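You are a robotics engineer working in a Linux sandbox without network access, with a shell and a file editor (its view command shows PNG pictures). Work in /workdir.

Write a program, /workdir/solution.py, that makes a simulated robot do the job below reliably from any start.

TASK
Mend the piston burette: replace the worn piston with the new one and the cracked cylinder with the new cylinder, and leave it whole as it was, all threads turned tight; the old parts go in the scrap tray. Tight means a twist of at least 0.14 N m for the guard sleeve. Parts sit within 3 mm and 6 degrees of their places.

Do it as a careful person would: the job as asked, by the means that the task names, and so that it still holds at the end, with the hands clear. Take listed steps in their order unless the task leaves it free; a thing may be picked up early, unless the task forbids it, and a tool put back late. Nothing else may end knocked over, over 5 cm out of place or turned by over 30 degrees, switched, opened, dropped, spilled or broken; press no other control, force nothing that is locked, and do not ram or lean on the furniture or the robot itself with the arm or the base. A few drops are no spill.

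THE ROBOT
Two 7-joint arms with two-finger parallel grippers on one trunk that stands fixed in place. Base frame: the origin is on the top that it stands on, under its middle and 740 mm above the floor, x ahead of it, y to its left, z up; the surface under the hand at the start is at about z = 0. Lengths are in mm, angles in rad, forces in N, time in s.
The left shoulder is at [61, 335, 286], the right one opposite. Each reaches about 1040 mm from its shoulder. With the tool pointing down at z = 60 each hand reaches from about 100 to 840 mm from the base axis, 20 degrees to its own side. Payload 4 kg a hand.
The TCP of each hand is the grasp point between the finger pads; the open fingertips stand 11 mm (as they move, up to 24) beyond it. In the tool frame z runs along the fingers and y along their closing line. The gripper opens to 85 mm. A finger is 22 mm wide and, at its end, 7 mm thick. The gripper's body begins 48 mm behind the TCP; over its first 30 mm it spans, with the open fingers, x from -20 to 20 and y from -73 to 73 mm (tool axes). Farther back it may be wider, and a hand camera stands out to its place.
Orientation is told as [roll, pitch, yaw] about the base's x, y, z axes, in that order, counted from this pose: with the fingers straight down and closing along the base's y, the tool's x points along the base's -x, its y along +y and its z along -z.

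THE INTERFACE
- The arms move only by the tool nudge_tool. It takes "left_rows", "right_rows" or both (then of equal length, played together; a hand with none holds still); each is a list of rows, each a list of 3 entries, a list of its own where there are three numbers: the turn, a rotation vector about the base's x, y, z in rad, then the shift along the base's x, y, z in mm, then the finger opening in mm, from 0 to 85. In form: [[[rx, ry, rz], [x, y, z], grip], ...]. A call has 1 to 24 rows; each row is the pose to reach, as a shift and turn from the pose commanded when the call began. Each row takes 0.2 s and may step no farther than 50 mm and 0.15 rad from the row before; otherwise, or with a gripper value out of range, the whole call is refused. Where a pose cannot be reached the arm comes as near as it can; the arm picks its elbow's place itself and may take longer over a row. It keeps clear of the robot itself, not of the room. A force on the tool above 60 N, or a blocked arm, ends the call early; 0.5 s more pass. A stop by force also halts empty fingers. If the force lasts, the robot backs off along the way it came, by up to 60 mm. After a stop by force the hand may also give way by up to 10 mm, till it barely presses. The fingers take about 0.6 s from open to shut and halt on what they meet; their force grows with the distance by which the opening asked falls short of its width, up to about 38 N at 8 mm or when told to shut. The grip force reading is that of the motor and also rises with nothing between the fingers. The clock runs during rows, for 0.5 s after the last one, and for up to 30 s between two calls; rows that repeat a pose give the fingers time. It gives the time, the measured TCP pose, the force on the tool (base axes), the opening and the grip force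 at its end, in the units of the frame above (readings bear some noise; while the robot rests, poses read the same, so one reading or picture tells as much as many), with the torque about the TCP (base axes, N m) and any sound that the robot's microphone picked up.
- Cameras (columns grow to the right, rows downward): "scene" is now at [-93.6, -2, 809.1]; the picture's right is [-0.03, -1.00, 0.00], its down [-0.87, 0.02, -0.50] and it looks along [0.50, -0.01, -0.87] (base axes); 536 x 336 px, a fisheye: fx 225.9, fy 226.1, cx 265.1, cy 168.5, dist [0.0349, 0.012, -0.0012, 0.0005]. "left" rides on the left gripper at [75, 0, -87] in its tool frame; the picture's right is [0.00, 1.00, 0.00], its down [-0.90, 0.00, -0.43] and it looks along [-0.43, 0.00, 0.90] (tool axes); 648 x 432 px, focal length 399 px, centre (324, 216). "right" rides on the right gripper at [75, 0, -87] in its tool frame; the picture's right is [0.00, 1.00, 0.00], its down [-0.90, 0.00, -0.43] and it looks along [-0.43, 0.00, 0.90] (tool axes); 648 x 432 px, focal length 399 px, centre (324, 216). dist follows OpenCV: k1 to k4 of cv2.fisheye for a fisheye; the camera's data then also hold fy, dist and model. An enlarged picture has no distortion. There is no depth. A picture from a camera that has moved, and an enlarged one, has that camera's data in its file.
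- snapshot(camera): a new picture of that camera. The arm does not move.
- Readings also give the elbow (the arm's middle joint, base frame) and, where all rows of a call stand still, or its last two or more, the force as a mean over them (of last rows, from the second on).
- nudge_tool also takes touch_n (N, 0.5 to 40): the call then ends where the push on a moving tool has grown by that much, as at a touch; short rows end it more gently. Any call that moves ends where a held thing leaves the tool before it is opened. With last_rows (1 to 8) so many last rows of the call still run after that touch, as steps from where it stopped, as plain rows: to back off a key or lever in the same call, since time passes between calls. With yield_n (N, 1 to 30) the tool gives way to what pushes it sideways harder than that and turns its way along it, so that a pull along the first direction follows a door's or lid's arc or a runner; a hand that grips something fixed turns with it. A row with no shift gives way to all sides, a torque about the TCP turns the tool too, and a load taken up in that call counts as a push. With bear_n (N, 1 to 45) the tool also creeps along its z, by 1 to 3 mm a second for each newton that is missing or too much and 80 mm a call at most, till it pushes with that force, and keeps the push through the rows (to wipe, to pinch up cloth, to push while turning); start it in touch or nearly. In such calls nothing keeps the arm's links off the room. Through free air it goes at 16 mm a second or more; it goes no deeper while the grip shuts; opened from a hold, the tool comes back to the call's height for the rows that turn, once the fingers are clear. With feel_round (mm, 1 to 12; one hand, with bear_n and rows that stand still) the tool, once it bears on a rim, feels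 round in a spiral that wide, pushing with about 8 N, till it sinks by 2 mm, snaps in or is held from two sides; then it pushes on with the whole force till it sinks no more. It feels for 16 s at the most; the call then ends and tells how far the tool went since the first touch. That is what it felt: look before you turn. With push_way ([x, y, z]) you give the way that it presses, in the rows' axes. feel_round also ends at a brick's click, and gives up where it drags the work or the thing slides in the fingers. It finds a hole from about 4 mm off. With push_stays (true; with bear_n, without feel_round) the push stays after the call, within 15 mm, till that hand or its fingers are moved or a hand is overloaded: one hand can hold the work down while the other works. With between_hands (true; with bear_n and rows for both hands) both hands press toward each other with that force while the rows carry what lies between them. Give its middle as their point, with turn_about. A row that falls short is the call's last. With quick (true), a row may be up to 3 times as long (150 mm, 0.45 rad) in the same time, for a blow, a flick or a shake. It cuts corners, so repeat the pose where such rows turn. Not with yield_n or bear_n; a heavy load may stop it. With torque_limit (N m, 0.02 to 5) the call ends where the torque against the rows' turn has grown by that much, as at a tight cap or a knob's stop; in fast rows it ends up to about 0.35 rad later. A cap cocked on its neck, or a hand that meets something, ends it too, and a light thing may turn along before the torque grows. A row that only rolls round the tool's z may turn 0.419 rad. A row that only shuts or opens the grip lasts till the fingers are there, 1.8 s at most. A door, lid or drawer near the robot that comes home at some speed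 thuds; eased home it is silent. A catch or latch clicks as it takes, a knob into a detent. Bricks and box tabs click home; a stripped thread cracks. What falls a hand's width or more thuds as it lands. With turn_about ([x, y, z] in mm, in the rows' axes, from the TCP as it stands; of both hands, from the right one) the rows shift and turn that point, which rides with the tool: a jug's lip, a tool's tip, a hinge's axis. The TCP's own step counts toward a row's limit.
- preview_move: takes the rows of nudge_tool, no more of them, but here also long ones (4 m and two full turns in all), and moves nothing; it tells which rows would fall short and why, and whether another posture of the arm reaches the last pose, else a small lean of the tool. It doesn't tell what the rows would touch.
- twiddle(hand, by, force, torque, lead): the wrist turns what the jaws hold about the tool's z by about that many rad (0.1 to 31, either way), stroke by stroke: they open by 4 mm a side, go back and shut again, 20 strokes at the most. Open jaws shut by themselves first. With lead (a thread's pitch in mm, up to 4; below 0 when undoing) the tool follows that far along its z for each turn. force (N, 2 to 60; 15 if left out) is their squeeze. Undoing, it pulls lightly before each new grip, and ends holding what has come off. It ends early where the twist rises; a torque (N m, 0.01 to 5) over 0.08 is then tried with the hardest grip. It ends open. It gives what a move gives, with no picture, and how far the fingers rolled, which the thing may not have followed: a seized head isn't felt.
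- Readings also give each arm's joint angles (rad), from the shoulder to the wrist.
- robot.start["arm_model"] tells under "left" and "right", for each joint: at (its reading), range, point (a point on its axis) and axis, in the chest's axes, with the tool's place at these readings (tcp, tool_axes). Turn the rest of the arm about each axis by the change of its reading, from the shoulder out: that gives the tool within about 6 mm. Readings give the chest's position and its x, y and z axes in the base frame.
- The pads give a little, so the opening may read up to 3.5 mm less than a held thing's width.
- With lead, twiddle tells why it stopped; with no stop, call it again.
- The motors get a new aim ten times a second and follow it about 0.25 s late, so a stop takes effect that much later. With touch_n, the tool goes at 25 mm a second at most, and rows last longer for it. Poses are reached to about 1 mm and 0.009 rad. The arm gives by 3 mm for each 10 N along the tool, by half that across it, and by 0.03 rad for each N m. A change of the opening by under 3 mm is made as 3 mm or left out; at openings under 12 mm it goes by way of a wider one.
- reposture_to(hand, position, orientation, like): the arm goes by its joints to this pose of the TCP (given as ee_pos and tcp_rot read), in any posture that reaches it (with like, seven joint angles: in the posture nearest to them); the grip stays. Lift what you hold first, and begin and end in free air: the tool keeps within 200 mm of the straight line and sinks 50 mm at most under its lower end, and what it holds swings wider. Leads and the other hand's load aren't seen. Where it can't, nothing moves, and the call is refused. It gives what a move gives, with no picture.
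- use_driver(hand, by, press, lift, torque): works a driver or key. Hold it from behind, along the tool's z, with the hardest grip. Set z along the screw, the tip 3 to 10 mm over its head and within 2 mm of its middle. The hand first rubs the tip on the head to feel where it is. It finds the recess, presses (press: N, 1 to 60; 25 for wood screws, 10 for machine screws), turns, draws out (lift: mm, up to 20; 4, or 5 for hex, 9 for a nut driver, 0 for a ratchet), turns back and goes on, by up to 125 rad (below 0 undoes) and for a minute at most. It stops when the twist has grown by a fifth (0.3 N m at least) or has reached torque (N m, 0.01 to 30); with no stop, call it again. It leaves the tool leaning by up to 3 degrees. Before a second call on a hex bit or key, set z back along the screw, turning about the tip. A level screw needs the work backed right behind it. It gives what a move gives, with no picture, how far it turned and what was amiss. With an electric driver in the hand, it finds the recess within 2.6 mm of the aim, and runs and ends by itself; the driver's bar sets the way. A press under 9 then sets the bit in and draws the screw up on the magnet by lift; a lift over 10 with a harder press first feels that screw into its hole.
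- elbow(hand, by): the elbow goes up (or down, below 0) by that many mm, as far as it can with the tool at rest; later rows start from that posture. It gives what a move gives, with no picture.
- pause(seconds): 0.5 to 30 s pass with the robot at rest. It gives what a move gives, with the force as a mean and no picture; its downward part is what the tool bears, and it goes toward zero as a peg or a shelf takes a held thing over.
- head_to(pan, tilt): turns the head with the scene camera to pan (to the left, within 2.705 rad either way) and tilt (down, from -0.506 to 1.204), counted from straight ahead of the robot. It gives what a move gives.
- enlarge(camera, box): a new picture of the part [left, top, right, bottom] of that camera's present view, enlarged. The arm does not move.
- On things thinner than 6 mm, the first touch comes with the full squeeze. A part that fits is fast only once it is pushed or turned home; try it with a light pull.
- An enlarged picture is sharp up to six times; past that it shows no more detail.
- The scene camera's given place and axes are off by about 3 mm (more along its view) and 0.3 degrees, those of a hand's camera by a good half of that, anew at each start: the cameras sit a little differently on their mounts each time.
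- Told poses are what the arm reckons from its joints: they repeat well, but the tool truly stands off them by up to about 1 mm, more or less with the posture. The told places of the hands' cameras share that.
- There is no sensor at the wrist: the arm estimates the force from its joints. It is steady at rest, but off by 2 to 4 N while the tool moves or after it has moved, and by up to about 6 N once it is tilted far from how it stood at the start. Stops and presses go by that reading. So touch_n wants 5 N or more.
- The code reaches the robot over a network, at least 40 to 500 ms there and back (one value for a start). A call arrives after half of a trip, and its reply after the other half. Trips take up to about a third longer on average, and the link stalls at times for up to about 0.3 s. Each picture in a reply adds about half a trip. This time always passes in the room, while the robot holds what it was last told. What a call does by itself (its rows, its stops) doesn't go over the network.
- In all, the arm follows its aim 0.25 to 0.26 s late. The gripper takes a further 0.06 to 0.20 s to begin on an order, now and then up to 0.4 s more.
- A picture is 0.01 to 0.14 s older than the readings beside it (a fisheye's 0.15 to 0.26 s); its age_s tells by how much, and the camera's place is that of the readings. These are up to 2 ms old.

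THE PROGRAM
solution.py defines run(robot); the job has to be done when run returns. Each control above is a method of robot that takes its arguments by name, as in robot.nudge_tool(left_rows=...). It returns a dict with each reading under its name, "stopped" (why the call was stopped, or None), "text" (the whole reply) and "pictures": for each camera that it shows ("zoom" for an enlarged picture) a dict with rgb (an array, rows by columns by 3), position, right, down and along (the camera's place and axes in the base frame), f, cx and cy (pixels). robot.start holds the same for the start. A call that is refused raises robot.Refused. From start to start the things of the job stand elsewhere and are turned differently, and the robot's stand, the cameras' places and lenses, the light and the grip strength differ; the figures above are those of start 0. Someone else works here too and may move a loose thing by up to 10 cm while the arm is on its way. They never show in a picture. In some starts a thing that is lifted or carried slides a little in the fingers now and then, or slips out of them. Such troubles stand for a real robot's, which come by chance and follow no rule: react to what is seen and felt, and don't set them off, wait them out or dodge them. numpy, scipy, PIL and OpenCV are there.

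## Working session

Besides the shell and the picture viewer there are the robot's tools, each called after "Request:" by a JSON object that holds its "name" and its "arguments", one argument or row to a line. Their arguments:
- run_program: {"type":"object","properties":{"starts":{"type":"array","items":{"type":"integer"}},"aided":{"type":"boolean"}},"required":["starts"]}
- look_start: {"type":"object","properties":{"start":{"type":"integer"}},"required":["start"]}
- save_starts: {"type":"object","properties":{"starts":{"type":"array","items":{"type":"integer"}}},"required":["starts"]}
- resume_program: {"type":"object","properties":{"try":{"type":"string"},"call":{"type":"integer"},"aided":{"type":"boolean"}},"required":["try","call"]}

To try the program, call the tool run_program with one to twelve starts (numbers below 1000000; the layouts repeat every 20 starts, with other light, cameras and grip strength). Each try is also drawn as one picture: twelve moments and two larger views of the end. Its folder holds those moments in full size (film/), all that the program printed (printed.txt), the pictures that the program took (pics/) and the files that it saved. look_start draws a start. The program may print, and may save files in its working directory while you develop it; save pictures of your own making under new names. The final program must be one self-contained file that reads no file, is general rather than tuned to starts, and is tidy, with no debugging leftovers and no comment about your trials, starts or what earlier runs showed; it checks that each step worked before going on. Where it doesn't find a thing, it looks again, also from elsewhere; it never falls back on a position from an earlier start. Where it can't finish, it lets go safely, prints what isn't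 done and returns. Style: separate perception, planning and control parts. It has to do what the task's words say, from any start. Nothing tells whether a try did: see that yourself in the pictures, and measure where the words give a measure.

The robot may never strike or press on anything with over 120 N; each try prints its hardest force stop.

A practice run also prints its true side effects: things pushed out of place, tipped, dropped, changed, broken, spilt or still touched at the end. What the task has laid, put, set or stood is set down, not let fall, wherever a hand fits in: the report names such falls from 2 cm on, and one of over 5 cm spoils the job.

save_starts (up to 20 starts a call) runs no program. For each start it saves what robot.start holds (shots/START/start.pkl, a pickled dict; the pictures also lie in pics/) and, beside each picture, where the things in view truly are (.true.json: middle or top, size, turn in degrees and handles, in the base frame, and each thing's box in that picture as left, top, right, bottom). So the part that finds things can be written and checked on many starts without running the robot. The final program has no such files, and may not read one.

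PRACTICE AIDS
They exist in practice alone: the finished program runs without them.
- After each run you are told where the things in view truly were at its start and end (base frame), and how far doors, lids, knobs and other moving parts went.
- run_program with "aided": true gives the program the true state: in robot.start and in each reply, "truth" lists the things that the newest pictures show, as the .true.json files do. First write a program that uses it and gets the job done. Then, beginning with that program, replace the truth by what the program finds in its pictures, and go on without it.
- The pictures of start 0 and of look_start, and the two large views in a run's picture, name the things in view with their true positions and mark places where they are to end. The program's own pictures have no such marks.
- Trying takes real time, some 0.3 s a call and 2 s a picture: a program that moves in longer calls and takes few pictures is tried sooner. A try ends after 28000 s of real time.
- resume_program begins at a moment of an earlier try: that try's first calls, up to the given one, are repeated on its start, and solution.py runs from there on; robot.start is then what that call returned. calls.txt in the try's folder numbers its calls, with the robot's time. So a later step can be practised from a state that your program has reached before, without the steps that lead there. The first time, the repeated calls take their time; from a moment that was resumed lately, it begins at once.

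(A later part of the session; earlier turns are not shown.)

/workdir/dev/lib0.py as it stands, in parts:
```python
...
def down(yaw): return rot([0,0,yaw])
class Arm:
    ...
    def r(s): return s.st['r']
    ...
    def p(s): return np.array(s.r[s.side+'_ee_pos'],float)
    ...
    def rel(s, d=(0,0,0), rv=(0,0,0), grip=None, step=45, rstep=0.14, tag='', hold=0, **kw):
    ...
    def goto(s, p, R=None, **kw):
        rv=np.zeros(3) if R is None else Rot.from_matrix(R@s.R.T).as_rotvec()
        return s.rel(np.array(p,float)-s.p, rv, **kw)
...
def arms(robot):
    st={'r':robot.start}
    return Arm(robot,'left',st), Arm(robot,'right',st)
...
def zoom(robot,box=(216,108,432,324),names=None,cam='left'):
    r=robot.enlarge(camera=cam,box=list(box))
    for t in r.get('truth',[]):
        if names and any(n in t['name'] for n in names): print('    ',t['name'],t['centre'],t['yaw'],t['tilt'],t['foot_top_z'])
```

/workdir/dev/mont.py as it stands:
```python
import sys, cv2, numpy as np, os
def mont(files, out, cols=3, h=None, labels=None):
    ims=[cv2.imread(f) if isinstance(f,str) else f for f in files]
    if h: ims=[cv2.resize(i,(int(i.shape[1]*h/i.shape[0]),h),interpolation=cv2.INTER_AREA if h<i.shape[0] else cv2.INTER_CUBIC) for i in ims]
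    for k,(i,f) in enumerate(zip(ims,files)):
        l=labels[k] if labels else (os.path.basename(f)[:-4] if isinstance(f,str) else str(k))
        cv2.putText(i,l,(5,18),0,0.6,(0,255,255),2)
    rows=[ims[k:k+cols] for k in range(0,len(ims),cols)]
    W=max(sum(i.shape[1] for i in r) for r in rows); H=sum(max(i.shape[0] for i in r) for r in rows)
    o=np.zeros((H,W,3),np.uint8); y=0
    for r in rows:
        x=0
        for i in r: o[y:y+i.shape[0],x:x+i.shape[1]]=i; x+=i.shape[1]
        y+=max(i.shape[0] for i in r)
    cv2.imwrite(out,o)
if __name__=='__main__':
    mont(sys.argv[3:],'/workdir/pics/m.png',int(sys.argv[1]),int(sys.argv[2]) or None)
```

View /workdir/pics/m.png

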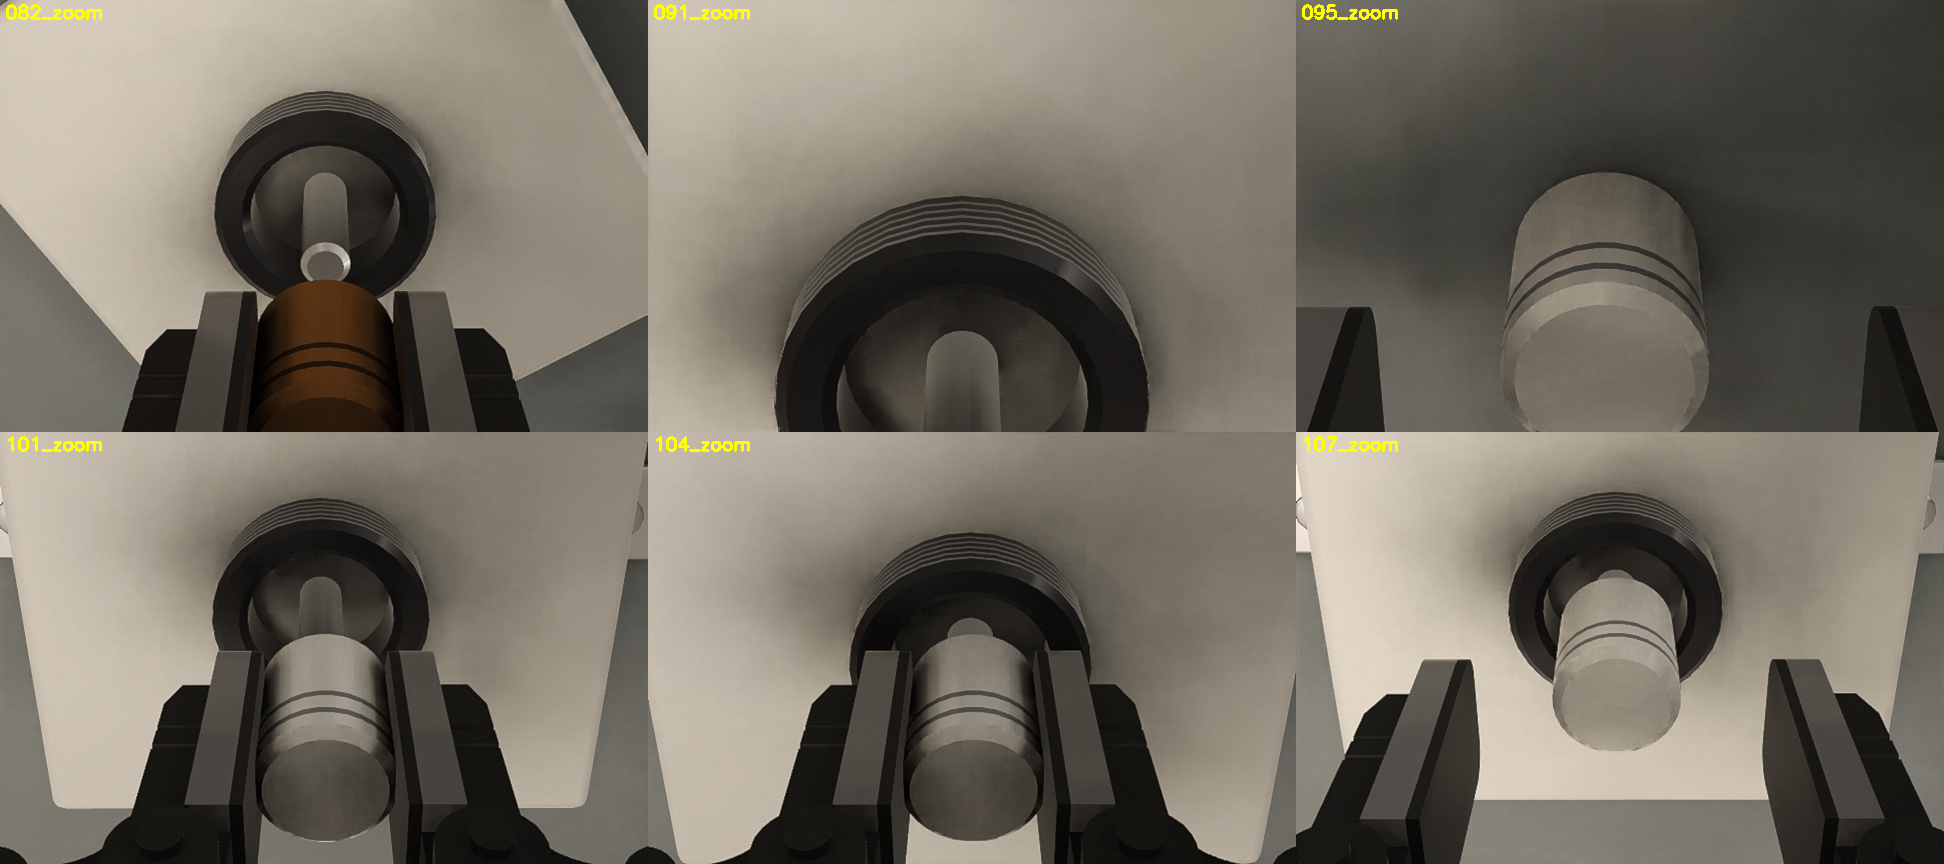

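```bash
cd /workdir; cat > dev/t1.py <<'EOF'
def run(robot):
    L,R=arms(robot)
    L.goto([208,0,190],down(0.0))
    L.goto([246,267,190],down(0.8))
    L.goto([246,267,100],down(0.8))
    L.goto([246,267,65],down(0.8),step=10)
    L.rel(grip=18,hold=1)
    zoom(robot,(194,140,454,400),['new cyl'])
    L.goto([246,267,190],down(0.8))
    L.goto([208,0,190],down(0.0))
    L.goto([208,0,158],down(0.0))
    zoom(robot,(194,120,454,380),['new cyl'])
    L.rel([0,0,-20],step=1,touch_n=8)
    L.rel([0,0,-34],step=1.5,touch_n=8)
    zoom(robot,(194,120,454,380),['new cyl'])
    for i in range(4):
        L.rel([0,0,-3],step=1,hold=2)
        zoom(robot,(194,120,454,380),['new cyl'])
        if L.r['left_force'][2]>25: break
EOF
cat dev/lib0.py dev/t1.py > solution.py
```

```text
(no output)
```

Request:
{"name": "resume_program", "arguments": {
  "try": "runs/010_start0",
  "call": 87,
  "aided": true
}}

```text
start 0: the program ran to its end; ended at 295 s after 21 calls; force stops 0; side effects: pb piston is still touched; picture: runs/011_start0/film.png
truly, at the start (base frame, mm): new cylinder middle [246.0, 267.0, 35.0], turned 38.0 degrees; guard sleeve middle [208.0, 0.0, 92.0], turned -90.0 degrees; scrap top [218.0, -250.0, 4.0], turned -90.0 degrees; burette leaflet middle [455.0, -45.0, 133.0], turned -90.0 degrees; scrap tray middle [218.0, -250.0, 14.0], turned -90.0 degrees
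truly, at the end (base frame, mm): new piston middle [208.0, 0.0, 74.0], turned -15.0 degrees; new cylinder middle [246.0, 267.0, 35.0], turned 38.0 degrees; valve head middle [290.0, 130.0, 18.0], turned -91.0 degrees; guard sleeve middle [190.0, 159.0, 45.0], turned -51.0 degrees; worn piston middle [218.0, -279.0, 17.0], turned -149.0 degrees; cracked cylinder middle [218.0, -220.0, 39.0], turned -89.0 degrees; scrap top [218.0, -250.0, 4.0], turned -90.0 degrees; burette leaflet middle [455.0, -45.0, 133.0], turned -90.0 degrees; scrap tray middle [218.0, -250.0, 14.0], turned -90.0 degrees
 t 265.8 [207.1, 0.4, 190.3] [-0.009, -0.002, 0.0] F [0.3, -0.6, 1.3] M [0.06, 0.17, 0.05] w 44.9 gf 0.0 j7 1.34  []
 t 268.0 [246.3, 266.8, 189.8] [0.005, 0.007, 0.796] F [0.3, -1.1, 1.2] M [0.18, -0.07, 0.26] w 44.9 gf 0.0 j7 1.182  []
 t 269.8 [247.4, 265.9, 100.5] [0.004, 0.0, 0.796] F [0.1, -0.3, 2.1] M [0.28, 0.06, 0.18] w 44.9 gf 0.1 j7 0.728  []
 t 270.6 [247.6, 266.1, 100.7] [0.004, 0.0, 0.796] F [0.1, -0.4, 2.2] M [0.28, 0.06, 0.18] w 44.9 gf 0.1 j7 0.728  ['left hand out of reach, approached as far as the arm can: row 1 (row 1: joint 4 at its end (1 is at the shoulder); short by 10.0 mm and 0.0 rad)']
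 t 271.9 [247.6, 266.1, 100.7] [0.003, -0.001, 0.805] F [0.1, -0.3, 2.3] M [0.31, 0.05, 0.18] w 17.5 gf 0.0 j7 0.721  []
     new cylinder [246.0, 267.0, 35.0] 38.0 0 [0.0, 70.0]
 t 273.1 [245.8, 267.8, 190.2] [0.0, -0.002, 0.796] F [0.6, -0.7, 1.5] M [0.03, 0.04, 0.17] w 17.5 gf 0.2 j7 0.97  []
 t 275.9 [208.5, 0.3, 190.3] [0.0, -0.004, -0.002] F [-0.9, 0.1, 1.9] M [0.03, -0.17, 0.1] w 17.5 gf 0.1 j7 1.164  []
 t 277.5 [207.7, -0.8, 157.6] [0.0, 0.005, -0.002] F [-0.2, 0.0, 0.8] M [0.16, 0.07, 0.04] w 17.5 gf 0.0 j7 1.122  []
     new cylinder [246.0, 267.0, 35.0] 38.0 0 [0.0, 70.0]
 t 282.3 [207.9, -1.1, 137.7] [0.0, 0.005, 0.0] F [-0.1, -1.1, 0.6] M [0.11, 0.11, 0.27] w 17.5 gf 0.1 j7 1.093  []
 t 287.5 [207.8, -0.7, 109.4] [0.0, 0.005, -0.002] F [0.0, -0.9, 1.7] M [0.23, 0.09, 0.03] w 18.2 gf 0.2 j7 1.045 stopped in row 23 (left hand): the force on the tool changed by as muc []
     new cylinder [246.0, 267.0, 35.0] 38.0 0 [0.0, 70.0]
 t 289.3 [207.9, -1.0, 109.0] [0.002, 0.004, -0.002] F [0.0, 0.1, 7.8] M [0.28, 0.09, 0.03] w 18.2 gf 1.1 j7 1.044  []
     new cylinder [246.0, 267.0, 35.0] 38.0 0 [0.0, 70.0]
 t 291.1 [207.9, -1.1, 108.7] [0.003, 0.003, -0.002] F [-0.2, 1.5, 13.2] M [0.35, 0.1, 0.03] w 18.5 gf 2.2 j7 1.044  []
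     new cylinder [246.0, 267.0, 35.0] 38.0 0 [0.0, 70.0]
 t 292.9 [208.0, -1.1, 107.4] [0.005, 0.0, -0.002] F [-1.2, 3.7, 19.7] M [0.29, -0.01, 0.03] w 20.1 gf 17.2 j7 1.038  []
     new cylinder [246.0, 267.0, 35.0] 38.0 0 [0.0, 70.0]
 t 294.7 [208.3, -0.8, 104.1] [0.004, 0.0, -0.002] F [-1.1, 3.8, 17.8] M [0.15, -0.02, 0.0] w 19.5 gf 17.8 j7 1.033  []
     new cylinder [246.0, 267.0, 35.0] 38.0 0 [0.0, 70.0]
```

```bash
cd /workdir; d=$(ls -d runs/* | tail -1); python3 dev/mont.py 3 0 $(ls $d/pics/*zoom.png | tail -n +2 | head -3); tail -1 $d/calls.txt
```

```text
108 294.8 s enlarge
```

View /workdir/pics/m.png

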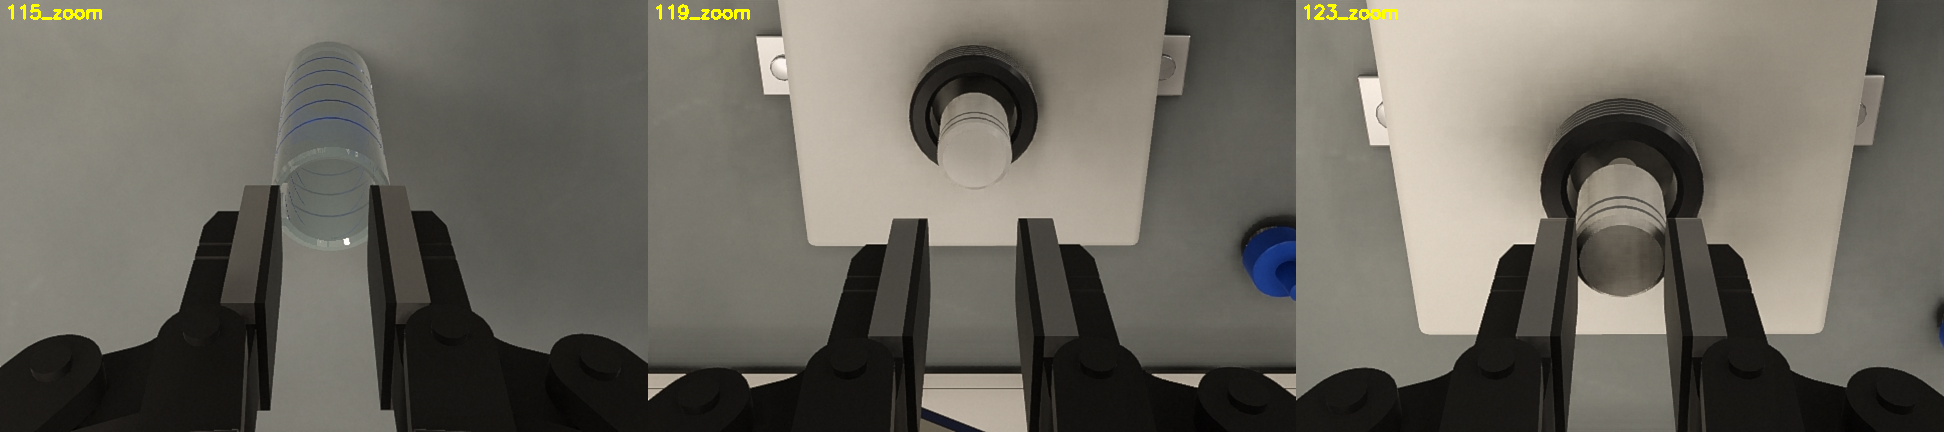

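```bash
cd /workdir; cat > dev/t1.py <<'EOF'
def pv(robot,A,poses):
    rows=[[Rot.from_matrix(R@A.R.T).as_rotvec().tolist(),(np.array(p,float)-A.p).tolist(),A.grip] for p,R in poses]
    r=robot.preview_move(**{A.side+'_rows':rows}); print('PV',list(r.keys()),r['text'])
def run(robot):
    L,R=arms(robot)
    L.goto([208,0,250],down(0.0))
    L.goto([420,400,400],down(0.0))
    pv(robot,R,[([246,267,190],down(0.8)),([246,267,60],down(0.8))])
    pv(robot,R,[([246,267,190],down(0.8)),([29,247,190],down(1.5)),([29,247,60],down(1.5))])
    pv(robot,R,[([246,0,190],down(0.)),([100,0,190],down(0.)),([100,0,60],down(0.))])
    pv(robot,L,[([246,267,190],down(0.8)),([246,267,60],down(0.8))])
    R.goto([300,-200,300],down(0.4))
    R.goto([246,267,190],down(0.8),grip=45)
    R.goto([246,267,100],down(0.8))
    R.goto([246,267,65],down(0.8),step=10)
    R.rel(grip=18,hold=1)
    zoom(robot,(194,140,454,400),['new cyl'],'right')
    R.goto([246,267,190],down(0.8))
    R.goto([208,0,190],down(0.8))
    R.goto([208,0,158],down(0.8))
    zoom(robot,(194,120,454,380),['new cyl'],'right')
    R.rel([0,0,-20],step=1,touch_n=8)
    R.rel([0,0,-34],step=1.5,touch_n=8)
    zoom(robot,(194,120,454,380),['new cyl'],'right')
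    for i in range(4):
        R.rel([0,0,-3],step=1,hold=2)
        zoom(robot,(194,120,454,380),['new cyl'],'right')
        if R.r['right_force'][2]>25: break
EOF
cat dev/lib0.py dev/t1.py > solution.py
```

```text
(no output)
```

Request:
{"name": "resume_program", "arguments": {
  "try": "runs/010_start0",
  "call": 87,
  "aided": true
}}

```text
start 0: the program ran to its end; ended at 301 s after 27 calls; force stops 0; side effects: pb cylinder is still touched; picture: runs/012_start0/film.png
truly, at the start (base frame, mm): new cylinder middle [246.0, 267.0, 35.0], turned 38.0 degrees; guard sleeve middle [208.0, 0.0, 92.0], turned -90.0 degrees; scrap top [218.0, -250.0, 4.0], turned -90.0 degrees; burette leaflet middle [455.0, -45.0, 133.0], turned -90.0 degrees; scrap tray middle [218.0, -250.0, 14.0], turned -90.0 degrees
truly, at the end (base frame, mm): new piston middle [208.0, 1.0, 74.0], turned -11.0 degrees; new cylinder middle [208.0, 1.0, 82.0], turned 38.0 degrees; valve head middle [290.0, 130.0, 18.0], turned -91.0 degrees; guard sleeve middle [190.0, 159.0, 45.0], turned -51.0 degrees; cracked cylinder middle [218.0, -220.0, 39.0], turned -89.0 degrees; scrap top [218.0, -250.0, 4.0], turned -90.0 degrees; burette leaflet middle [455.0, -45.0, 133.0], turned -90.0 degrees; scrap tray middle [218.0, -250.0, 14.0], turned -90.0 degrees
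res'] every row is in reach
PV ['stopped', 'text', 'left hand would fall short', 'truth', 'pictures'] left hand would fall short: row 2 (row 2: joint 4 at its end (1 is at the shoulder); short by 39.0 mm and 0.0 rad; no clear posture reaches the last pose from here; it does with the tool turned by [-0.192, 0.175, 0.0] rad about the base axes)
 t 271.1 [299.5, -200.1, 300.0] [-0.004, -0.003, 0.4] F [1.0, 1.5, -3.3] M [-0.35, 0.3, 0.01] w 85.1 gf 0.1 j7 2.519  []
 t 274.1 [246.5, 267.7, 189.5] [-0.002, 0.01, 0.797] F [0.5, 0.3, -2.2] M [-0.15, 0.05, 0.13] w 45.2 gf 0.0 j7 2.306  []
 t 275.1 [245.9, 266.8, 100.2] [0.009, -0.004, 0.798] F [0.2, -0.5, -0.7] M [-0.15, 0.24, 0.0] w 45.2 gf 0.2 j7 2.225  []
 t 276.5 [246.3, 266.8, 65.3] [-0.001, 0.0, 0.804] F [1.7, 0.0, -2.0] M [-0.25, 0.31, 0.12] w 45.2 gf 0.1 j7 2.215  []
 t 278.5 [246.5, 266.6, 65.1] [-0.001, 0.0, 0.804] F [1.7, -0.2, -2.4] M [-0.22, 0.32, 0.13] w 25.7 gf 30.5 j7 2.215  []
     new cylinder [246.0, 267.0, 35.0] 38.0 1 [0.0, 70.0]
 t 280.6 [245.6, 267.0, 189.6] [-0.001, 0.0, 0.804] F [0.0, 0.4, -2.4] M [-0.07, 0.06, 0.0] w 25.7 gf 29.7 j7 2.304  []
 t 282.6 [207.7, -0.8, 189.7] [0.003, -0.002, 0.794] F [0.7, 0.0, -1.7] M [-0.2, 0.15, 0.23] w 25.7 gf 29.9 j7 2.128  []
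 t 284.1 [209.0, 0.8, 158.7] [0.0, -0.002, 0.803] F [-0.3, 0.4, -1.6] M [-0.2, 0.11, 0.13] w 25.7 gf 29.4 j7 2.08  []
     new cylinder [209.0, 1.0, 129.0] 38.0 1 [93.0, 164.0]
 t 289.0 [208.2, 0.3, 139.7] [-0.002, 0.0, 0.803] F [0.2, 0.8, -0.5] M [-0.42, 0.1, 0.18] w 25.7 gf 29.9 j7 2.046  []
 t 293.1 [208.3, 0.5, 117.6] [-0.004, 0.0, 0.803] F [-0.7, 1.8, -1.9] M [-0.55, -0.16, 0.27] w 25.7 gf 29.3 j7 2.0 stopped in row 18 (right hand): the force on the tool changed by as mu []
     new cylinder [208.0, 1.0, 88.0] 38.0 0 [52.0, 123.0]
 t 294.9 [208.3, 0.5, 117.6] [-0.004, 0.0, 0.803] F [-1.1, 0.4, 4.1] M [-0.59, -0.11, 0.3] w 25.7 gf 28.9 j7 2.0  []
     new cylinder [208.0, 1.0, 88.0] 38.0 0 [52.0, 123.0]
 t 296.8 [208.4, 0.7, 115.9] [-0.005, 0.0, 0.803] F [-1.6, -0.2, 8.3] M [-0.7, -0.12, 0.26] w 25.7 gf 29.8 j7 1.997  []
     new cylinder [208.0, 1.0, 86.0] 38.0 0 [51.0, 121.0]
 t 298.6 [208.4, 0.7, 113.5] [-0.004, 0.0, 0.803] F [-2.4, -1.2, 9.8] M [-0.71, -0.14, 0.21] w 25.7 gf 29.4 j7 1.993  []
     new cylinder [208.0, 1.0, 83.0] 38.0 1 [48.0, 118.0]
 t 300.4 [208.2, 0.7, 112.1] [-0.005, 0.0, 0.803] F [-2.6, -2.4, 14.0] M [-0.67, -0.14, 0.2] w 25.7 gf 29.9 j7 1.99  []
     new cylinder [208.0, 1.0, 82.0] 38.0 1 [47.0, 117.0]
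```

```bash
cd /workdir; d=$(ls -d runs/* | tail -1); head -12 $d/printed.txt; python3 dev/mont.py 3 0 $(ls $d/pics/*zoom.png | tail -n +2 | head -3); tail -n +88 $d/calls.txt | tr '\n' ';'
```

```text
 t 266.2 [206.9, 0.4, 250.5] [-0.003, -0.003, 0.0] F [0.6, -0.7, 1.4] M [0.17, 0.15, 0.16] w 44.9 gf 0.0 j7 1.435  []
 t 269.0 [420.8, 400.2, 399.4] [-0.007, 0.005, 0.0] F [0.1, 0.0, 0.8] M [-0.02, 0.0, 0.02] w 44.9 gf 0.1 j7 2.428  []
PV ['stopped', 'text', 'every row is in reach', 'truth', 'pictures'] every row is in reach
PV ['stopped', 'text', 'right hand would fall short', 'truth', 'pictures'] right hand would fall short: row 2, 3 (row 2: the arm would meet the other arm; short by 148.0 mm and 0.471 rad; no clear posture reaches the last pose from here; it does with the tool turned by [0.262, -0.017, 0.0] rad about the base axes)
PV ['stopped', 'text', 'every row is in reach', 'truth', 'pictures'] every row is in reach
PV ['stopped', 'text', 'left hand would fall short', 'truth', 'pictures'] left hand would fall short: row 2 (row 2: joint 4 at its end (1 is at the shoulder); short by 39.0 mm and 0.0 rad; no clear posture reaches the last pose from here; it does with the tool turned by [-0.192, 0.175, 0.0] rad about the base axes)
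 t 271.1 [299.5, -200.1, 300.0] [-0.004, -0.003, 0.4] F [1.0, 1.5, -3.3] M [-0.35, 0.3, 0.01] w 85.1 gf 0.1 j7 2.519  []
 t 274.1 [246.5, 267.7, 189.5] [-0.002, 0.01, 0.797] F [0.5, 0.3, -2.2] M [-0.15, 0.05, 0.13] w 45.2 gf 0.0 j7 2.306  []
 t 275.1 [245.9, 266.8, 100.2] [0.009, -0.004, 0.798] F [0.2, -0.5, -0.7] M [-0.15, 0.24, 0.0] w 45.2 gf 0.2 j7 2.225  []
 t 276.5 [246.3, 266.8, 65.3] [-0.001, 0.0, 0.804] F [1.7, 0.0, -2.0] M [-0.25, 0.31, 0.12] w 45.2 gf 0.1 j7 2.215  []
 t 278.5 [246.5, 266.6, 65.1] [-0.001, 0.0, 0.804] F [1.7, -0.2, -2.4] M [-0.22, 0.32, 0.13] w 25.7 gf 30.5 j7 2.215  []
     new cylinder [246.0, 267.0, 35.0] 38.0 1 [0.0, 70.0]
88 266.2 s nudge_tool;89 269.0 s nudge_tool;90 269.1 s preview_move;91 269.2 s preview_move;92 269.4 s preview_move;93 269.5 s preview_move;94 271.1 s nudge_tool;95 274.1 s nudge_tool;96 275.1 s nudge_tool;97 276.5 s nudge_tool;98 278.5 s nudge_tool;99 278.6 s enlarge;100 280.6 s nudge_tool;101 282.6 s nudge_tool;102 284.1 s nudge_tool;103 284.3 s enlarge;104 289.0 s nudge_tool;105 293.1 s nudge_tool;106 293.3 s enlarge;107 294.9 s nudge_tool;108 295.1 s enlarge;109 296.8 s nudge_tool;110 296.9 s enlarge;111 298.6 s nudge_tool;112 298.7 s enlarge;113 300.4 s nudge_tool;114 300.5 s enlarge;
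```

View /workdir/pics/m.png

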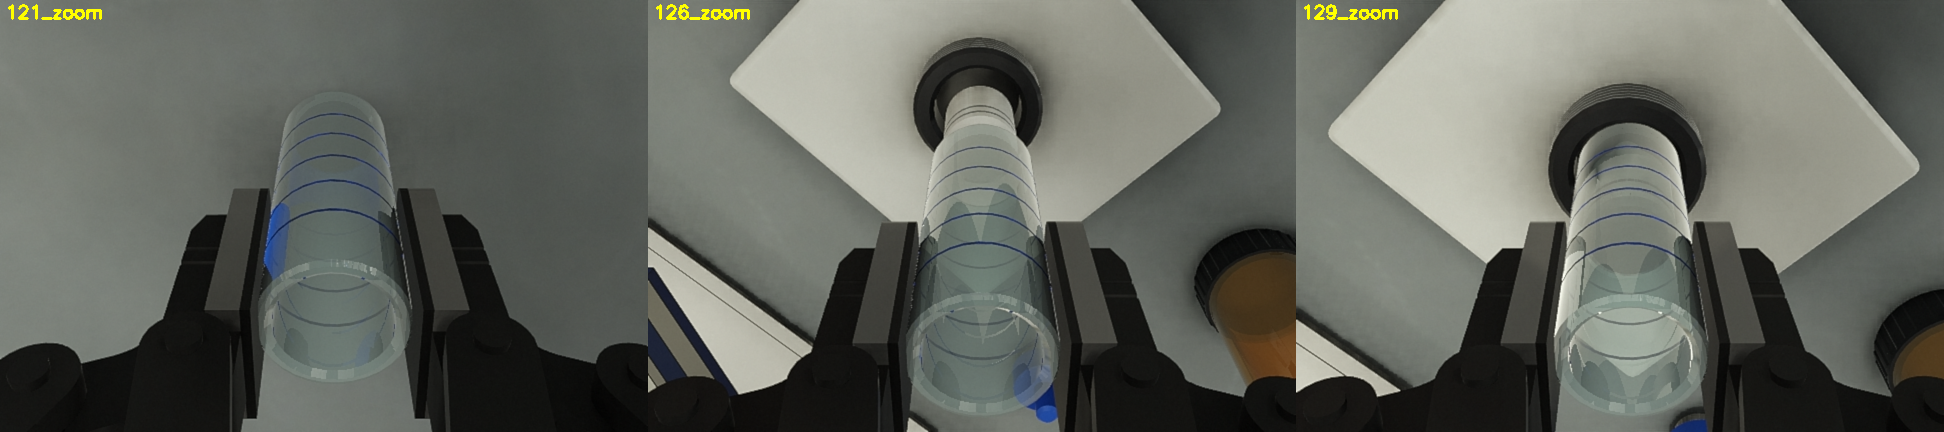

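```bash
cd /workdir; cat > dev/t1.py <<'EOF'
def run(robot):
    L,R=arms(robot)
    for i in range(5):
        R.rel([0,0,-3],step=1,hold=2)
        zoom(robot,(194,120,454,380),['new cyl'],'right')
        if R.r['right_force'][2]>28: break
    R.rel([0,0,7],step=2)
    R.rel(grip=50,hold=1)
    R.goto([208,0,190],down(0.8))
    zoom(robot,(194,120,454,380),['new cyl'],'right')
    R.goto([290,130,190],down(0.))
    R.goto([290,130,60],down(0.))
    R.goto([290,130,27],down(0.),step=10)
    R.rel(grip=20,hold=1)
    R.goto([290,130,160],down(0.))
    R.goto([208,0,160],down(0.))
    R.goto([208,0,148],down(0.))
    zoom(robot,(194,120,454,380),['head'],'right')
    R.rel([0,0,-20],step=1,touch_n=8)
    zoom(robot,(194,120,454,380),['head'],'right')
    R.rel([0,0,-4],step=1,hold=2)
    zoom(robot,(194,120,454,380),['head'],'right')
    R.rel([0,0,3],step=2)
    R.rel(grip=70,hold=1)
    R.goto([208,0,200],down(0.))
    R.goto([190,159,200],down(0.8))
    R.goto([190,159,120],down(0.8))
    R.goto([190,159,81],down(0.8),step=10)
    R.rel(grip=40,hold=1)
    R.goto([190,159,240],down(0.8))
    R.goto([208,0,240],down(0.8))
    R.goto([208,0,232],down(0.8))
    R.rel([0,0,-100],step=5,touch_n=8)
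    zoom(robot,(194,120,454,380),['head','sleeve'],'right')
EOF
cat dev/lib0.py dev/t1.py > solution.py
```

```text
(no output)
```

Request:
{"name": "resume_program", "arguments": {
  "try": "runs/012_start0",
  "call": 114,
  "aided": true
}}

```text
start 0: the program ran to its end; ended at 347 s after 34 calls; force stops 0; side effects: pb sleeve is still touched; picture: runs/013_start0/film.png
truly, at the start (base frame, mm): new cylinder middle [246.0, 267.0, 35.0], turned 38.0 degrees; guard sleeve middle [208.0, 0.0, 92.0], turned -90.0 degrees; scrap top [218.0, -250.0, 4.0], turned -90.0 degrees; burette leaflet middle [455.0, -45.0, 133.0], turned -90.0 degrees; scrap tray middle [218.0, -250.0, 14.0], turned -90.0 degrees
truly, at the end (base frame, mm): new piston middle [208.0, 1.0, 74.0], turned -11.0 degrees; valve head middle [208.0, 1.0, 125.0], turned -90.0 degrees; guard sleeve middle [208.0, 0.0, 98.0], turned -51.0 degrees; cracked cylinder middle [218.0, -220.0, 39.0], turned -89.0 degrees; scrap top [218.0, -250.0, 4.0], turned -90.0 degrees; burette leaflet middle [455.0, -45.0, 133.0], turned -90.0 degrees; scrap tray middle [218.0, -250.0, 14.0], turned -90.0 degrees
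]
 t 316.9 [290.4, 129.9, 27.3] [-0.002, 0.0, -0.003] F [1.0, 0.6, -1.3] M [-0.27, 0.25, 0.04] w 28.1 gf 29.5 j7 1.442  []
 t 318.9 [290.5, 129.8, 159.6] [0.004, -0.002, -0.002] F [1.3, 0.2, -1.7] M [0.04, 0.52, 0.13] w 28.1 gf 29.7 j7 1.559  []
 t 320.5 [207.5, -0.6, 159.4] [0.004, -0.002, -0.004] F [-0.1, 0.2, -1.8] M [0.0, -0.01, -0.02] w 28.1 gf 29.9 j7 1.443  []
 t 322.1 [208.8, 0.0, 149.6] [-0.005, -0.002, 0.005] F [0.4, -0.7, -2.1] M [0.06, 0.11, -0.1] w 28.1 gf 30.2 j7 1.431  []
     valve head [208.0, 0.0, 140.0] -90.0 0 [122.0, 158.0]
 t 326.7 [208.7, 0.9, 134.6] [-0.005, -0.002, 0.005] F [-0.5, 0.0, -1.7] M [0.01, 0.11, 0.1] w 28.1 gf 29.4 j7 1.401 stopped in row 19 (right hand): the force on the tool changed by as mu []
     valve head [208.0, 1.0, 125.0] -90.0 0 [107.0, 143.0]
 t 328.7 [208.7, 1.0, 134.6] [-0.009, -0.002, 0.007] F [-1.0, -2.0, 8.3] M [-0.14, 0.17, 0.11] w 28.1 gf 30.0 j7 1.401  []
     valve head [208.0, 1.0, 125.0] -90.0 0 [107.0, 143.0]
 t 329.9 [208.7, 1.0, 134.6] [-0.007, -0.002, 0.005] F [-0.4, -0.6, 0.8] M [-0.04, 0.12, 0.1] w 28.1 gf 30.2 j7 1.401  []
 t 331.3 [208.3, 0.9, 133.3] [-0.007, -0.002, 0.005] F [-0.5, 1.2, -2.6] M [-0.17, 0.01, 0.12] w 70.0 gf 0.1 j7 1.398  []
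 t 332.3 [207.5, -0.4, 200.9] [0.005, 0.004, 0.0] F [0.1, -0.5, -1.7] M [0.14, 0.22, 0.05] w 70.0 gf 0.1 j7 1.527  []
 t 334.1 [190.4, 159.7, 199.1] [-0.005, 0.002, 0.804] F [0.3, 1.0, -2.2] M [-0.14, 0.1, -0.05] w 70.0 gf 0.0 j7 2.079  []
 t 335.2 [189.8, 157.8, 119.6] [0.003, -0.002, 0.794] F [-0.5, 0.6, -1.3] M [-0.25, -0.03, 0.09] w 70.0 gf 0.1 j7 1.995  []
 t 336.6 [189.9, 158.8, 80.9] [0.004, 0.002, 0.801] F [1.1, 1.5, -1.1] M [-0.34, 0.03, 0.15] w 70.0 gf 0.1 j7 1.97  []
 t 338.0 [190.1, 158.9, 81.5] [0.004, 0.0, 0.801] F [0.6, 2.1, -0.4] M [-0.39, -0.05, 0.14] w 49.2 gf 30.2 j7 1.97  []
 t 339.4 [190.5, 159.4, 240.6] [0.002, 0.002, 0.801] F [0.2, -0.9, -3.0] M [-0.03, 0.0, 0.14] w 49.2 gf 30.2 j7 2.114  []
 t 340.9 [207.2, -0.3, 239.6] [-0.002, -0.002, 0.801] F [0.7, 0.6, -2.8] M [-0.31, 0.14, 0.15] w 49.2 gf 30.3 j7 2.213  []
 t 341.7 [207.9, 0.2, 231.6] [-0.003, 0.0, 0.803] F [1.0, 0.1, -3.0] M [-0.15, 0.2, 0.11] w 49.2 gf 30.7 j7 2.204  []
 t 346.6 [208.3, -0.0, 134.6] [-0.003, 0.0, 0.803] F [0.4, -0.9, -1.9] M [-0.06, 0.05, 0.23] w 49.2 gf 30.4 j7 2.04 stopped in row 20 (right hand): the force on the tool changed by as mu []
     valve head [208.0, 1.0, 125.0] -90.0 0 [107.0, 143.0]
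     guard sleeve [208.0, 0.0, 98.0] -51.0 0 [53.0, 142.0]
```

```bash
cd /workdir; d=$(ls -d runs/* | tail -1); head -18 $d/printed.txt; tail -n 1 $d/calls.txt
```

```text
 t 302.2 [208.3, 0.9, 110.3] [-0.007, 0.0, 0.805] F [-2.8, -3.5, 16.4] M [-0.67, -0.18, 0.19] w 25.7 gf 37.7 j7 1.984  []
     new cylinder [208.0, 1.0, 80.0] 38.0 1 [45.0, 115.0]
 t 304.0 [208.2, 0.9, 110.2] [-0.007, -0.002, 0.805] F [-3.0, -5.7, 25.2] M [-0.62, -0.11, 0.19] w 25.7 gf 37.3 j7 1.983  []
     new cylinder [208.0, 1.0, 80.0] 38.0 1 [45.0, 115.0]
 t 305.8 [208.4, 1.0, 109.8] [-0.007, -0.004, 0.804] F [-3.3, -7.1, 31.7] M [-0.59, -0.14, 0.23] w 25.7 gf 37.8 j7 1.979  []
     new cylinder [208.0, 1.0, 80.0] 38.0 1 [45.0, 115.0]
 t 307.5 [208.4, 1.0, 109.7] [-0.007, -0.004, 0.804] F [-2.9, -2.9, 12.3] M [-0.5, -0.29, 0.22] w 25.7 gf 37.0 j7 1.979  []
 t 309.3 [208.4, 1.0, 109.7] [-0.007, -0.004, 0.804] F [-1.5, 1.1, -0.6] M [-0.47, -0.21, 0.22] w 49.5 gf 0.1 j7 1.979  []
 t 310.4 [208.0, -0.4, 185.0] [0.007, 0.002, 0.796] F [-0.5, 0.9, -2.2] M [-0.3, -0.03, 0.04] w 49.5 gf 0.0 j7 2.128  []
     new cylinder [208.0, 1.0, 80.0] 38.0 1 [45.0, 115.0]
 t 312.4 [290.2, 130.5, 189.0] [-0.003, 0.002, 0.004] F [1.1, 1.2, -1.0] M [-0.31, 0.24, 0.18] w 49.5 gf 0.0 j7 1.585  []
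 t 313.6 [289.4, 130.2, 60.2] [-0.003, 0.002, 0.004] F [0.5, 0.3, -2.1] M [-0.23, 0.19, 0.03] w 49.5 gf 0.1 j7 1.477  []
 t 315.0 [290.5, 130.0, 27.5] [-0.002, 0.002, -0.003] F [1.2, 1.0, -1.4] M [-0.34, 0.27, 0.07] w 49.5 gf 0.0 j7 1.443  []
 t 316.9 [290.4, 129.9, 27.3] [-0.002, 0.0, -0.003] F [1.0, 0.6, -1.3] M [-0.27, 0.25, 0.04] w 28.1 gf 29.5 j7 1.442  []
 t 318.9 [290.5, 129.8, 159.6] [0.004, -0.002, -0.002] F [1.3, 0.2, -1.7] M [0.04, 0.52, 0.13] w 28.1 gf 29.7 j7 1.559  []
 t 320.5 [207.5, -0.6, 159.4] [0.004, -0.002, -0.004] F [-0.1, 0.2, -1.8] M [0.0, -0.01, -0.02] w 28.1 gf 29.9 j7 1.443  []
 t 322.1 [208.8, 0.0, 149.6] [-0.005, -0.002, 0.005] F [0.4, -0.7, -2.1] M [0.06, 0.11, -0.1] w 28.1 gf 30.2 j7 1.431  []
     valve head [208.0, 0.0, 140.0] -90.0 0 [122.0, 158.0]
148 346.7 s enlarge
```

```bash
cd /workdir; cat > dev/t1.py <<'EOF'
def run(robot):
    L,R=arms(robot)
    R.rel(grip=70,hold=1)
    for k in range(12):
        z=R.p[2]
        R.goto([208,0,z],down(1.5),rstep=0.14)
        R.goto([208,0,z],down(1.5))
        R.rel(grip=40,hold=1)
        ang=2.8
        r=R.rel([0,0,-ang/6.283*2],[0,0,-ang],torque_limit=0.3,tag='turn')
        zoom(robot,(194,120,454,380),['sleeve'],'right')
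        if r['stopped']: break
        R.rel(grip=70,hold=1)
    print(r['text'])
    R.rel(hold=3)
    for i in range(6):
        R.rel(rv=[0,0,-0.03],hold=2)
        zoom(robot,(194,120,454,380),['sleeve'],'right')
        if abs(R.r['right_moment'][2])>0.8: break
EOF
cat dev/lib0.py dev/t1.py > solution.py
```

```text
(no output)
```

Request:
{"name": "resume_program", "arguments": {
  "try": "runs/013_start0",
  "call": 148,
  "aided": true
}}

```text
start 0: the program ran to its end; ended at 441 s after 49 calls; force stops 0; side effects: pb sleeve is still touched; picture: runs/014_start0/film.png
truly, at the start (base frame, mm): new cylinder middle [246.0, 267.0, 35.0], turned 38.0 degrees; guard sleeve middle [208.0, 0.0, 92.0], turned -90.0 degrees; scrap top [218.0, -250.0, 4.0], turned -90.0 degrees; burette leaflet middle [455.0, -45.0, 133.0], turned -90.0 degrees; scrap tray middle [218.0, -250.0, 14.0], turned -90.0 degrees
truly, at the end (base frame, mm): valve head middle [208.0, 1.0, 125.0], turned -90.0 degrees; guard sleeve middle [208.0, 0.0, 93.0], turned 170.0 degrees; cracked cylinder middle [218.0, -220.0, 39.0], turned -89.0 degrees; scrap top [218.0, -250.0, 4.0], turned -90.0 degrees; burette leaflet middle [455.0, -45.0, 133.0], turned -90.0 degrees; scrap tray middle [218.0, -250.0, 14.0], turned -90.0 degrees
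, 0.06, -0.03] w 71.0 gf 0.0 j7 2.592  []
 t 428.2 [208.3, -0.4, 131.8] [-0.003, 0.0, 1.501] F [1.2, 0.7, 1.6] M [-0.22, 0.01, -0.02] w 49.2 gf 37.3 j7 2.592  []
turn t 430.6 [208.2, -0.3, 131.6] [-0.003, 0.0, 0.696] F [0.9, 1.0, -1.5] M [-0.23, 0.14, 0.2] w 49.2 gf 36.8 j7 1.944 stopped in row 7 (right hand): the torque grew by the amount asked; th []
     guard sleeve [208.0, 0.0, 93.0] -180.0 0 [48.0, 138.0]
clock: 430.6
left_ee_pos: [420.9, 399.9, 399.4]
left_tcp_rot: [0.0, 0.004, 0.0]
left_force: [0.2, 0.0, 0.7]
left_moment: [0.0, -0.04, 0.05]
left_gripper_width: 44.9
left_grip_force: 0.0
left_joint angles: [-1.009, 0.81, -1.969, 1.398, 0.81, 1.979, 2.426]
left_elbow: [207.9, 592.1, 579.8]
right_ee_pos: [208.2, -0.3, 131.6]
right_tcp_rot: [-0.003, 0.0, 0.696]
right_force: [0.9, 1.0, -1.5]
right_moment: [-0.23, 0.14, 0.2]
right_gripper_width: 49.2
right_grip_force: 36.8
right_joint angles: [0.405, 0.648, -1.094, 2.021, 0.733, 0.935, 1.944]
right_elbow: [292.1, -240.1, 625.0]
right joints allow a turn about the tool's z of: [6.283, -1.571]
chest position: [-0.0, 0.1, 285.9]
chest axes: [[1.0, 0.0, 0.0], [0.0, 1.0, 0.0], [0.0, 0.0, 1.0]]
head pan, tilt: [-0.03, 1.051]
stopped in row 7 (right hand): the torque grew by the amount asked; the commanded pose is now the measured one
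 t 432.2 [208.2, -0.3, 131.6] [-0.003, 0.0, 0.696] F [0.6, 1.1, -1.7] M [-0.22, 0.15, 0.21] w 49.2 gf 37.3 j7 1.944  []
 t 433.4 [208.2, -0.3, 131.6] [-0.003, 0.0, 0.668] F [1.2, 1.4, -2.2] M [-0.28, 0.18, 0.26] w 49.2 gf 37.6 j7 1.922  []
     guard sleeve [208.0, 0.0, 93.0] 178.0 0 [48.0, 138.0]
 t 434.8 [208.2, -0.3, 131.6] [-0.003, 0.0, 0.635] F [0.4, 0.7, -1.8] M [-0.15, 0.05, 0.19] w 49.2 gf 37.9 j7 1.897  []
     guard sleeve [208.0, 0.0, 93.0] 177.0 0 [48.0, 138.0]
 t 436.3 [208.2, -0.3, 131.6] [-0.003, 0.0, 0.605] F [-0.1, -0.4, -2.0] M [-0.06, 0.05, 0.17] w 49.2 gf 37.4 j7 1.874  []
     guard sleeve [208.0, 0.0, 93.0] 175.0 0 [48.0, 138.0]
 t 437.7 [208.2, -0.3, 131.6] [-0.004, 0.0, 0.578] F [-0.4, 0.0, -2.1] M [-0.08, 0.03, 0.2] w 49.2 gf 36.6 j7 1.852  []
     guard sleeve [208.0, 0.0, 93.0] 173.0 0 [48.0, 138.0]
 t 439.1 [208.2, -0.3, 131.5] [-0.003, 0.0, 0.546] F [-1.0, 0.4, -2.0] M [-0.07, -0.06, 0.21] w 49.2 gf 37.7 j7 1.826  []
     guard sleeve [208.0, 0.0, 93.0] 171.0 0 [48.0, 138.0]
 t 440.6 [208.1, -0.3, 131.5] [-0.003, 0.0, 0.513] F [-1.3, 0.3, -2.0] M [-0.12, -0.12, 0.19] w 49.2 gf 37.5 j7 1.801  []
     guard sleeve [208.0, 0.0, 93.0] 170.0 0 [48.0, 138.0]
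```

```bash
cd /workdir; d=$(ls -d runs/* | tail -1); grep -A1 '^turn' $d/printed.txt | cut -c1-220; tail -n 1 $d/calls.txt
```

```text
turn t 359.1 [208.1, -0.6, 133.8] [0.0, 0.0, -1.302] F [2.2, -2.8, -0.7] M [0.0, -0.03, 0.09] w 49.5 gf 30.9 j7 0.361  []
     guard sleeve [208.0, 0.0, 97.0] 149.0 0 [52.0, 142.0]
--
turn t 372.9 [208.0, -0.1, 133.8] [-0.005, 0.0, -1.307] F [0.9, -1.4, 2.4] M [-0.02, -0.06, 0.15] w 49.2 gf 37.3 j7 0.365  []
     guard sleeve [208.0, 0.0, 96.0] -12.0 0 [51.0, 141.0]
--
turn t 386.2 [208.3, -0.7, 132.6] [-0.003, 0.003, -1.309] F [1.5, -1.2, -0.1] M [-0.27, 0.17, 0.08] w 48.8 gf 30.2 j7 0.361  []
     guard sleeve [208.0, 0.0, 95.0] -173.0 0 [50.0, 140.0]
--
turn t 403.2 [208.0, -0.2, 132.3] [-0.005, 0.005, -1.299] F [1.4, 1.3, -2.9] M [-0.25, 0.12, 0.16] w 48.8 gf 36.9 j7 0.372  []
     guard sleeve [208.0, 0.0, 94.0] 27.0 0 [49.0, 139.0]
--
turn t 418.8 [208.1, -0.5, 131.9] [-0.002, 0.0, -1.308] F [-1.1, -2.6, 0.7] M [-0.07, 0.13, 0.02] w 48.8 gf 37.0 j7 0.354  []
     guard sleeve [208.0, 0.0, 93.0] -134.0 0 [49.0, 138.0]
--
turn t 430.6 [208.2, -0.3, 131.6] [-0.003, 0.0, 0.696] F [0.9, 1.0, -1.5] M [-0.23, 0.14, 0.2] w 49.2 gf 36.8 j7 1.944 stopped in row 7 (right hand): the torque grew by the amount asked; th []
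     guard sleeve [208.0, 0.0, 93.0] -180.0 0 [48.0, 138.0]
197 440.8 s enlarge
```

```bash
cd /workdir; cat > dev/t1.py <<'EOF'
def run(robot):
    L,R=arms(robot)
    R.rel(grip=70,hold=1)
    R.goto([208,0,130],down(2.2))
    R.goto([208,0,130],down(2.2))
    R.rel(grip=40,hold=1)
    for i in range(40):
        R.rel([0,0,-0.04],rv=[0,0,-0.14],hold=2,tag='turn')
        if abs(R.r['right_moment'][2])>0.33 or i%5==0: zoom(robot,(194,120,454,380),['sleeve'],'right')
        if abs(R.r['right_moment'][2])>1.2: break
EOF
cat dev/lib0.py dev/t1.py > solution.py
```

```text
(no output)
```

Request:
{"name": "resume_program", "arguments": {
  "try": "runs/014_start0",
  "call": 197,
  "aided": true
}}

```text
start 0: the program ran to its end; ended at 503 s after 61 calls; force stops 0; side effects: pb sleeve is still touched; picture: runs/015_start0/film.png
truly, at the start (base frame, mm): new cylinder middle [246.0, 267.0, 35.0], turned 38.0 degrees; guard sleeve middle [208.0, 0.0, 92.0], turned -90.0 degrees; scrap top [218.0, -250.0, 4.0], turned -90.0 degrees; burette leaflet middle [455.0, -45.0, 133.0], turned -90.0 degrees; scrap tray middle [218.0, -250.0, 14.0], turned -90.0 degrees
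truly, at the end (base frame, mm): valve head middle [208.0, 1.0, 125.0], turned -90.0 degrees; guard sleeve middle [208.0, 0.0, 92.0], turned -50.0 degrees; cracked cylinder middle [218.0, -220.0, 39.0], turned -89.0 degrees; scrap top [218.0, -250.0, 4.0], turned -90.0 degrees; burette leaflet middle [455.0, -45.0, 133.0], turned -90.0 degrees; scrap tray middle [218.0, -250.0, 14.0], turned -90.0 degrees
1.0 j7 0.073  []
     guard sleeve [208.0, 0.0, 92.0] -39.0 0 [47.0, 137.0]
turn t 482.1 [208.0, -0.7, 129.0] [-0.002, 0.005, -1.576] F [1.6, -2.5, -0.7] M [-0.2, 0.3, 0.26] w 49.5 gf 31.2 j7 -0.038  []
turn t 483.4 [208.1, 0.7, 129.2] [-0.003, 0.007, -1.702] F [1.1, 2.7, -2.1] M [-0.21, 0.14, 0.58] w 49.5 gf 30.7 j7 -0.14  []
     guard sleeve [208.0, 0.0, 92.0] -50.0 0 [47.0, 136.0]
turn t 486.0 [208.2, 0.1, 129.4] [-0.003, 0.006, -1.848] F [1.7, 0.6, -2.9] M [-0.03, 0.24, 0.25] w 48.8 gf 36.2 j7 -0.255  []
turn t 487.4 [208.4, 0.5, 129.6] [-0.004, 0.009, -1.976] F [3.1, 1.1, -1.2] M [-0.07, 0.07, 0.87] w 49.2 gf 36.9 j7 -0.358  []
     guard sleeve [208.0, 0.0, 92.0] -50.0 0 [47.0, 136.0]
turn t 488.9 [208.1, -0.1, 129.8] [-0.002, 0.009, -2.119] F [3.5, 0.2, -1.9] M [-0.25, 0.33, 0.67] w 49.5 gf 37.4 j7 -0.475  []
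     guard sleeve [208.0, 0.0, 92.0] -50.0 0 [47.0, 136.0]
turn t 490.5 [207.8, -0.1, 130.0] [0.0, 0.004, -2.253] F [4.1, -0.8, -0.2] M [-0.18, 0.48, 1.1] w 48.5 gf 35.2 j7 -0.586  []
     guard sleeve [208.0, 0.0, 92.0] -50.0 0 [47.0, 136.0]
turn t 491.9 [207.8, -0.2, 130.2] [0.0, 0.003, -2.391] F [2.3, -0.1, -0.4] M [-0.32, 0.5, 0.94] w 49.5 gf 37.6 j7 -0.698  []
     guard sleeve [208.0, 0.0, 92.0] -50.0 0 [47.0, 136.0]
turn t 494.0 [207.7, -0.2, 130.3] [0.0, 0.004, -2.545] F [1.7, 0.3, 0.0] M [-0.46, 0.44, 0.53] w 49.2 gf 37.6 j7 -0.824  []
     guard sleeve [208.0, 0.0, 92.0] -50.0 0 [47.0, 136.0]
turn t 495.4 [207.8, -0.1, 130.1] [-0.002, 0.003, -2.676] F [1.3, 0.8, -0.8] M [-0.52, 0.2, 0.91] w 48.8 gf 35.8 j7 -0.93  []
     guard sleeve [208.0, 0.0, 92.0] -50.0 0 [47.0, 136.0]
turn t 496.9 [207.7, -0.1, 130.0] [-0.001, 0.004, -2.817] F [0.4, -1.3, -1.4] M [-0.03, -0.04, 0.8] w 49.5 gf 37.6 j7 -1.047  []
     guard sleeve [208.0, 0.0, 92.0] -50.0 0 [47.0, 136.0]
turn t 498.3 [208.0, -0.0, 129.9] [-0.002, 0.003, -2.972] F [0.9, 0.0, -1.8] M [-0.21, -0.13, 0.31] w 49.2 gf 36.0 j7 -1.176  []
turn t 499.5 [206.9, -0.3, 129.6] [-0.002, 0.004, -3.084] F [-2.3, -1.2, -1.5] M [-0.06, -0.05, 1.1] w 48.8 gf 36.5 j7 -1.274  []
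     guard sleeve [208.0, 0.0, 92.0] -50.0 0 [47.0, 136.0]
turn t 500.9 [208.0, -0.1, 129.7] [-0.002, 0.004, 3.042] F [2.5, 0.1, -0.6] M [-0.23, 0.17, 0.84] w 49.5 gf 38.2 j7 -1.4  []
     guard sleeve [208.0, 0.0, 92.0] -50.0 0 [47.0, 136.0]
turn t 502.3 [207.7, -0.0, 129.7] [-0.002, 0.003, 2.894] F [-0.4, -1.5, -0.4] M [0.07, 0.1, 0.42] w 48.8 gf 36.4 j7 -1.541  []
     guard sleeve [208.0, 0.0, 92.0] -50.0 0 [47.0, 136.0]
```

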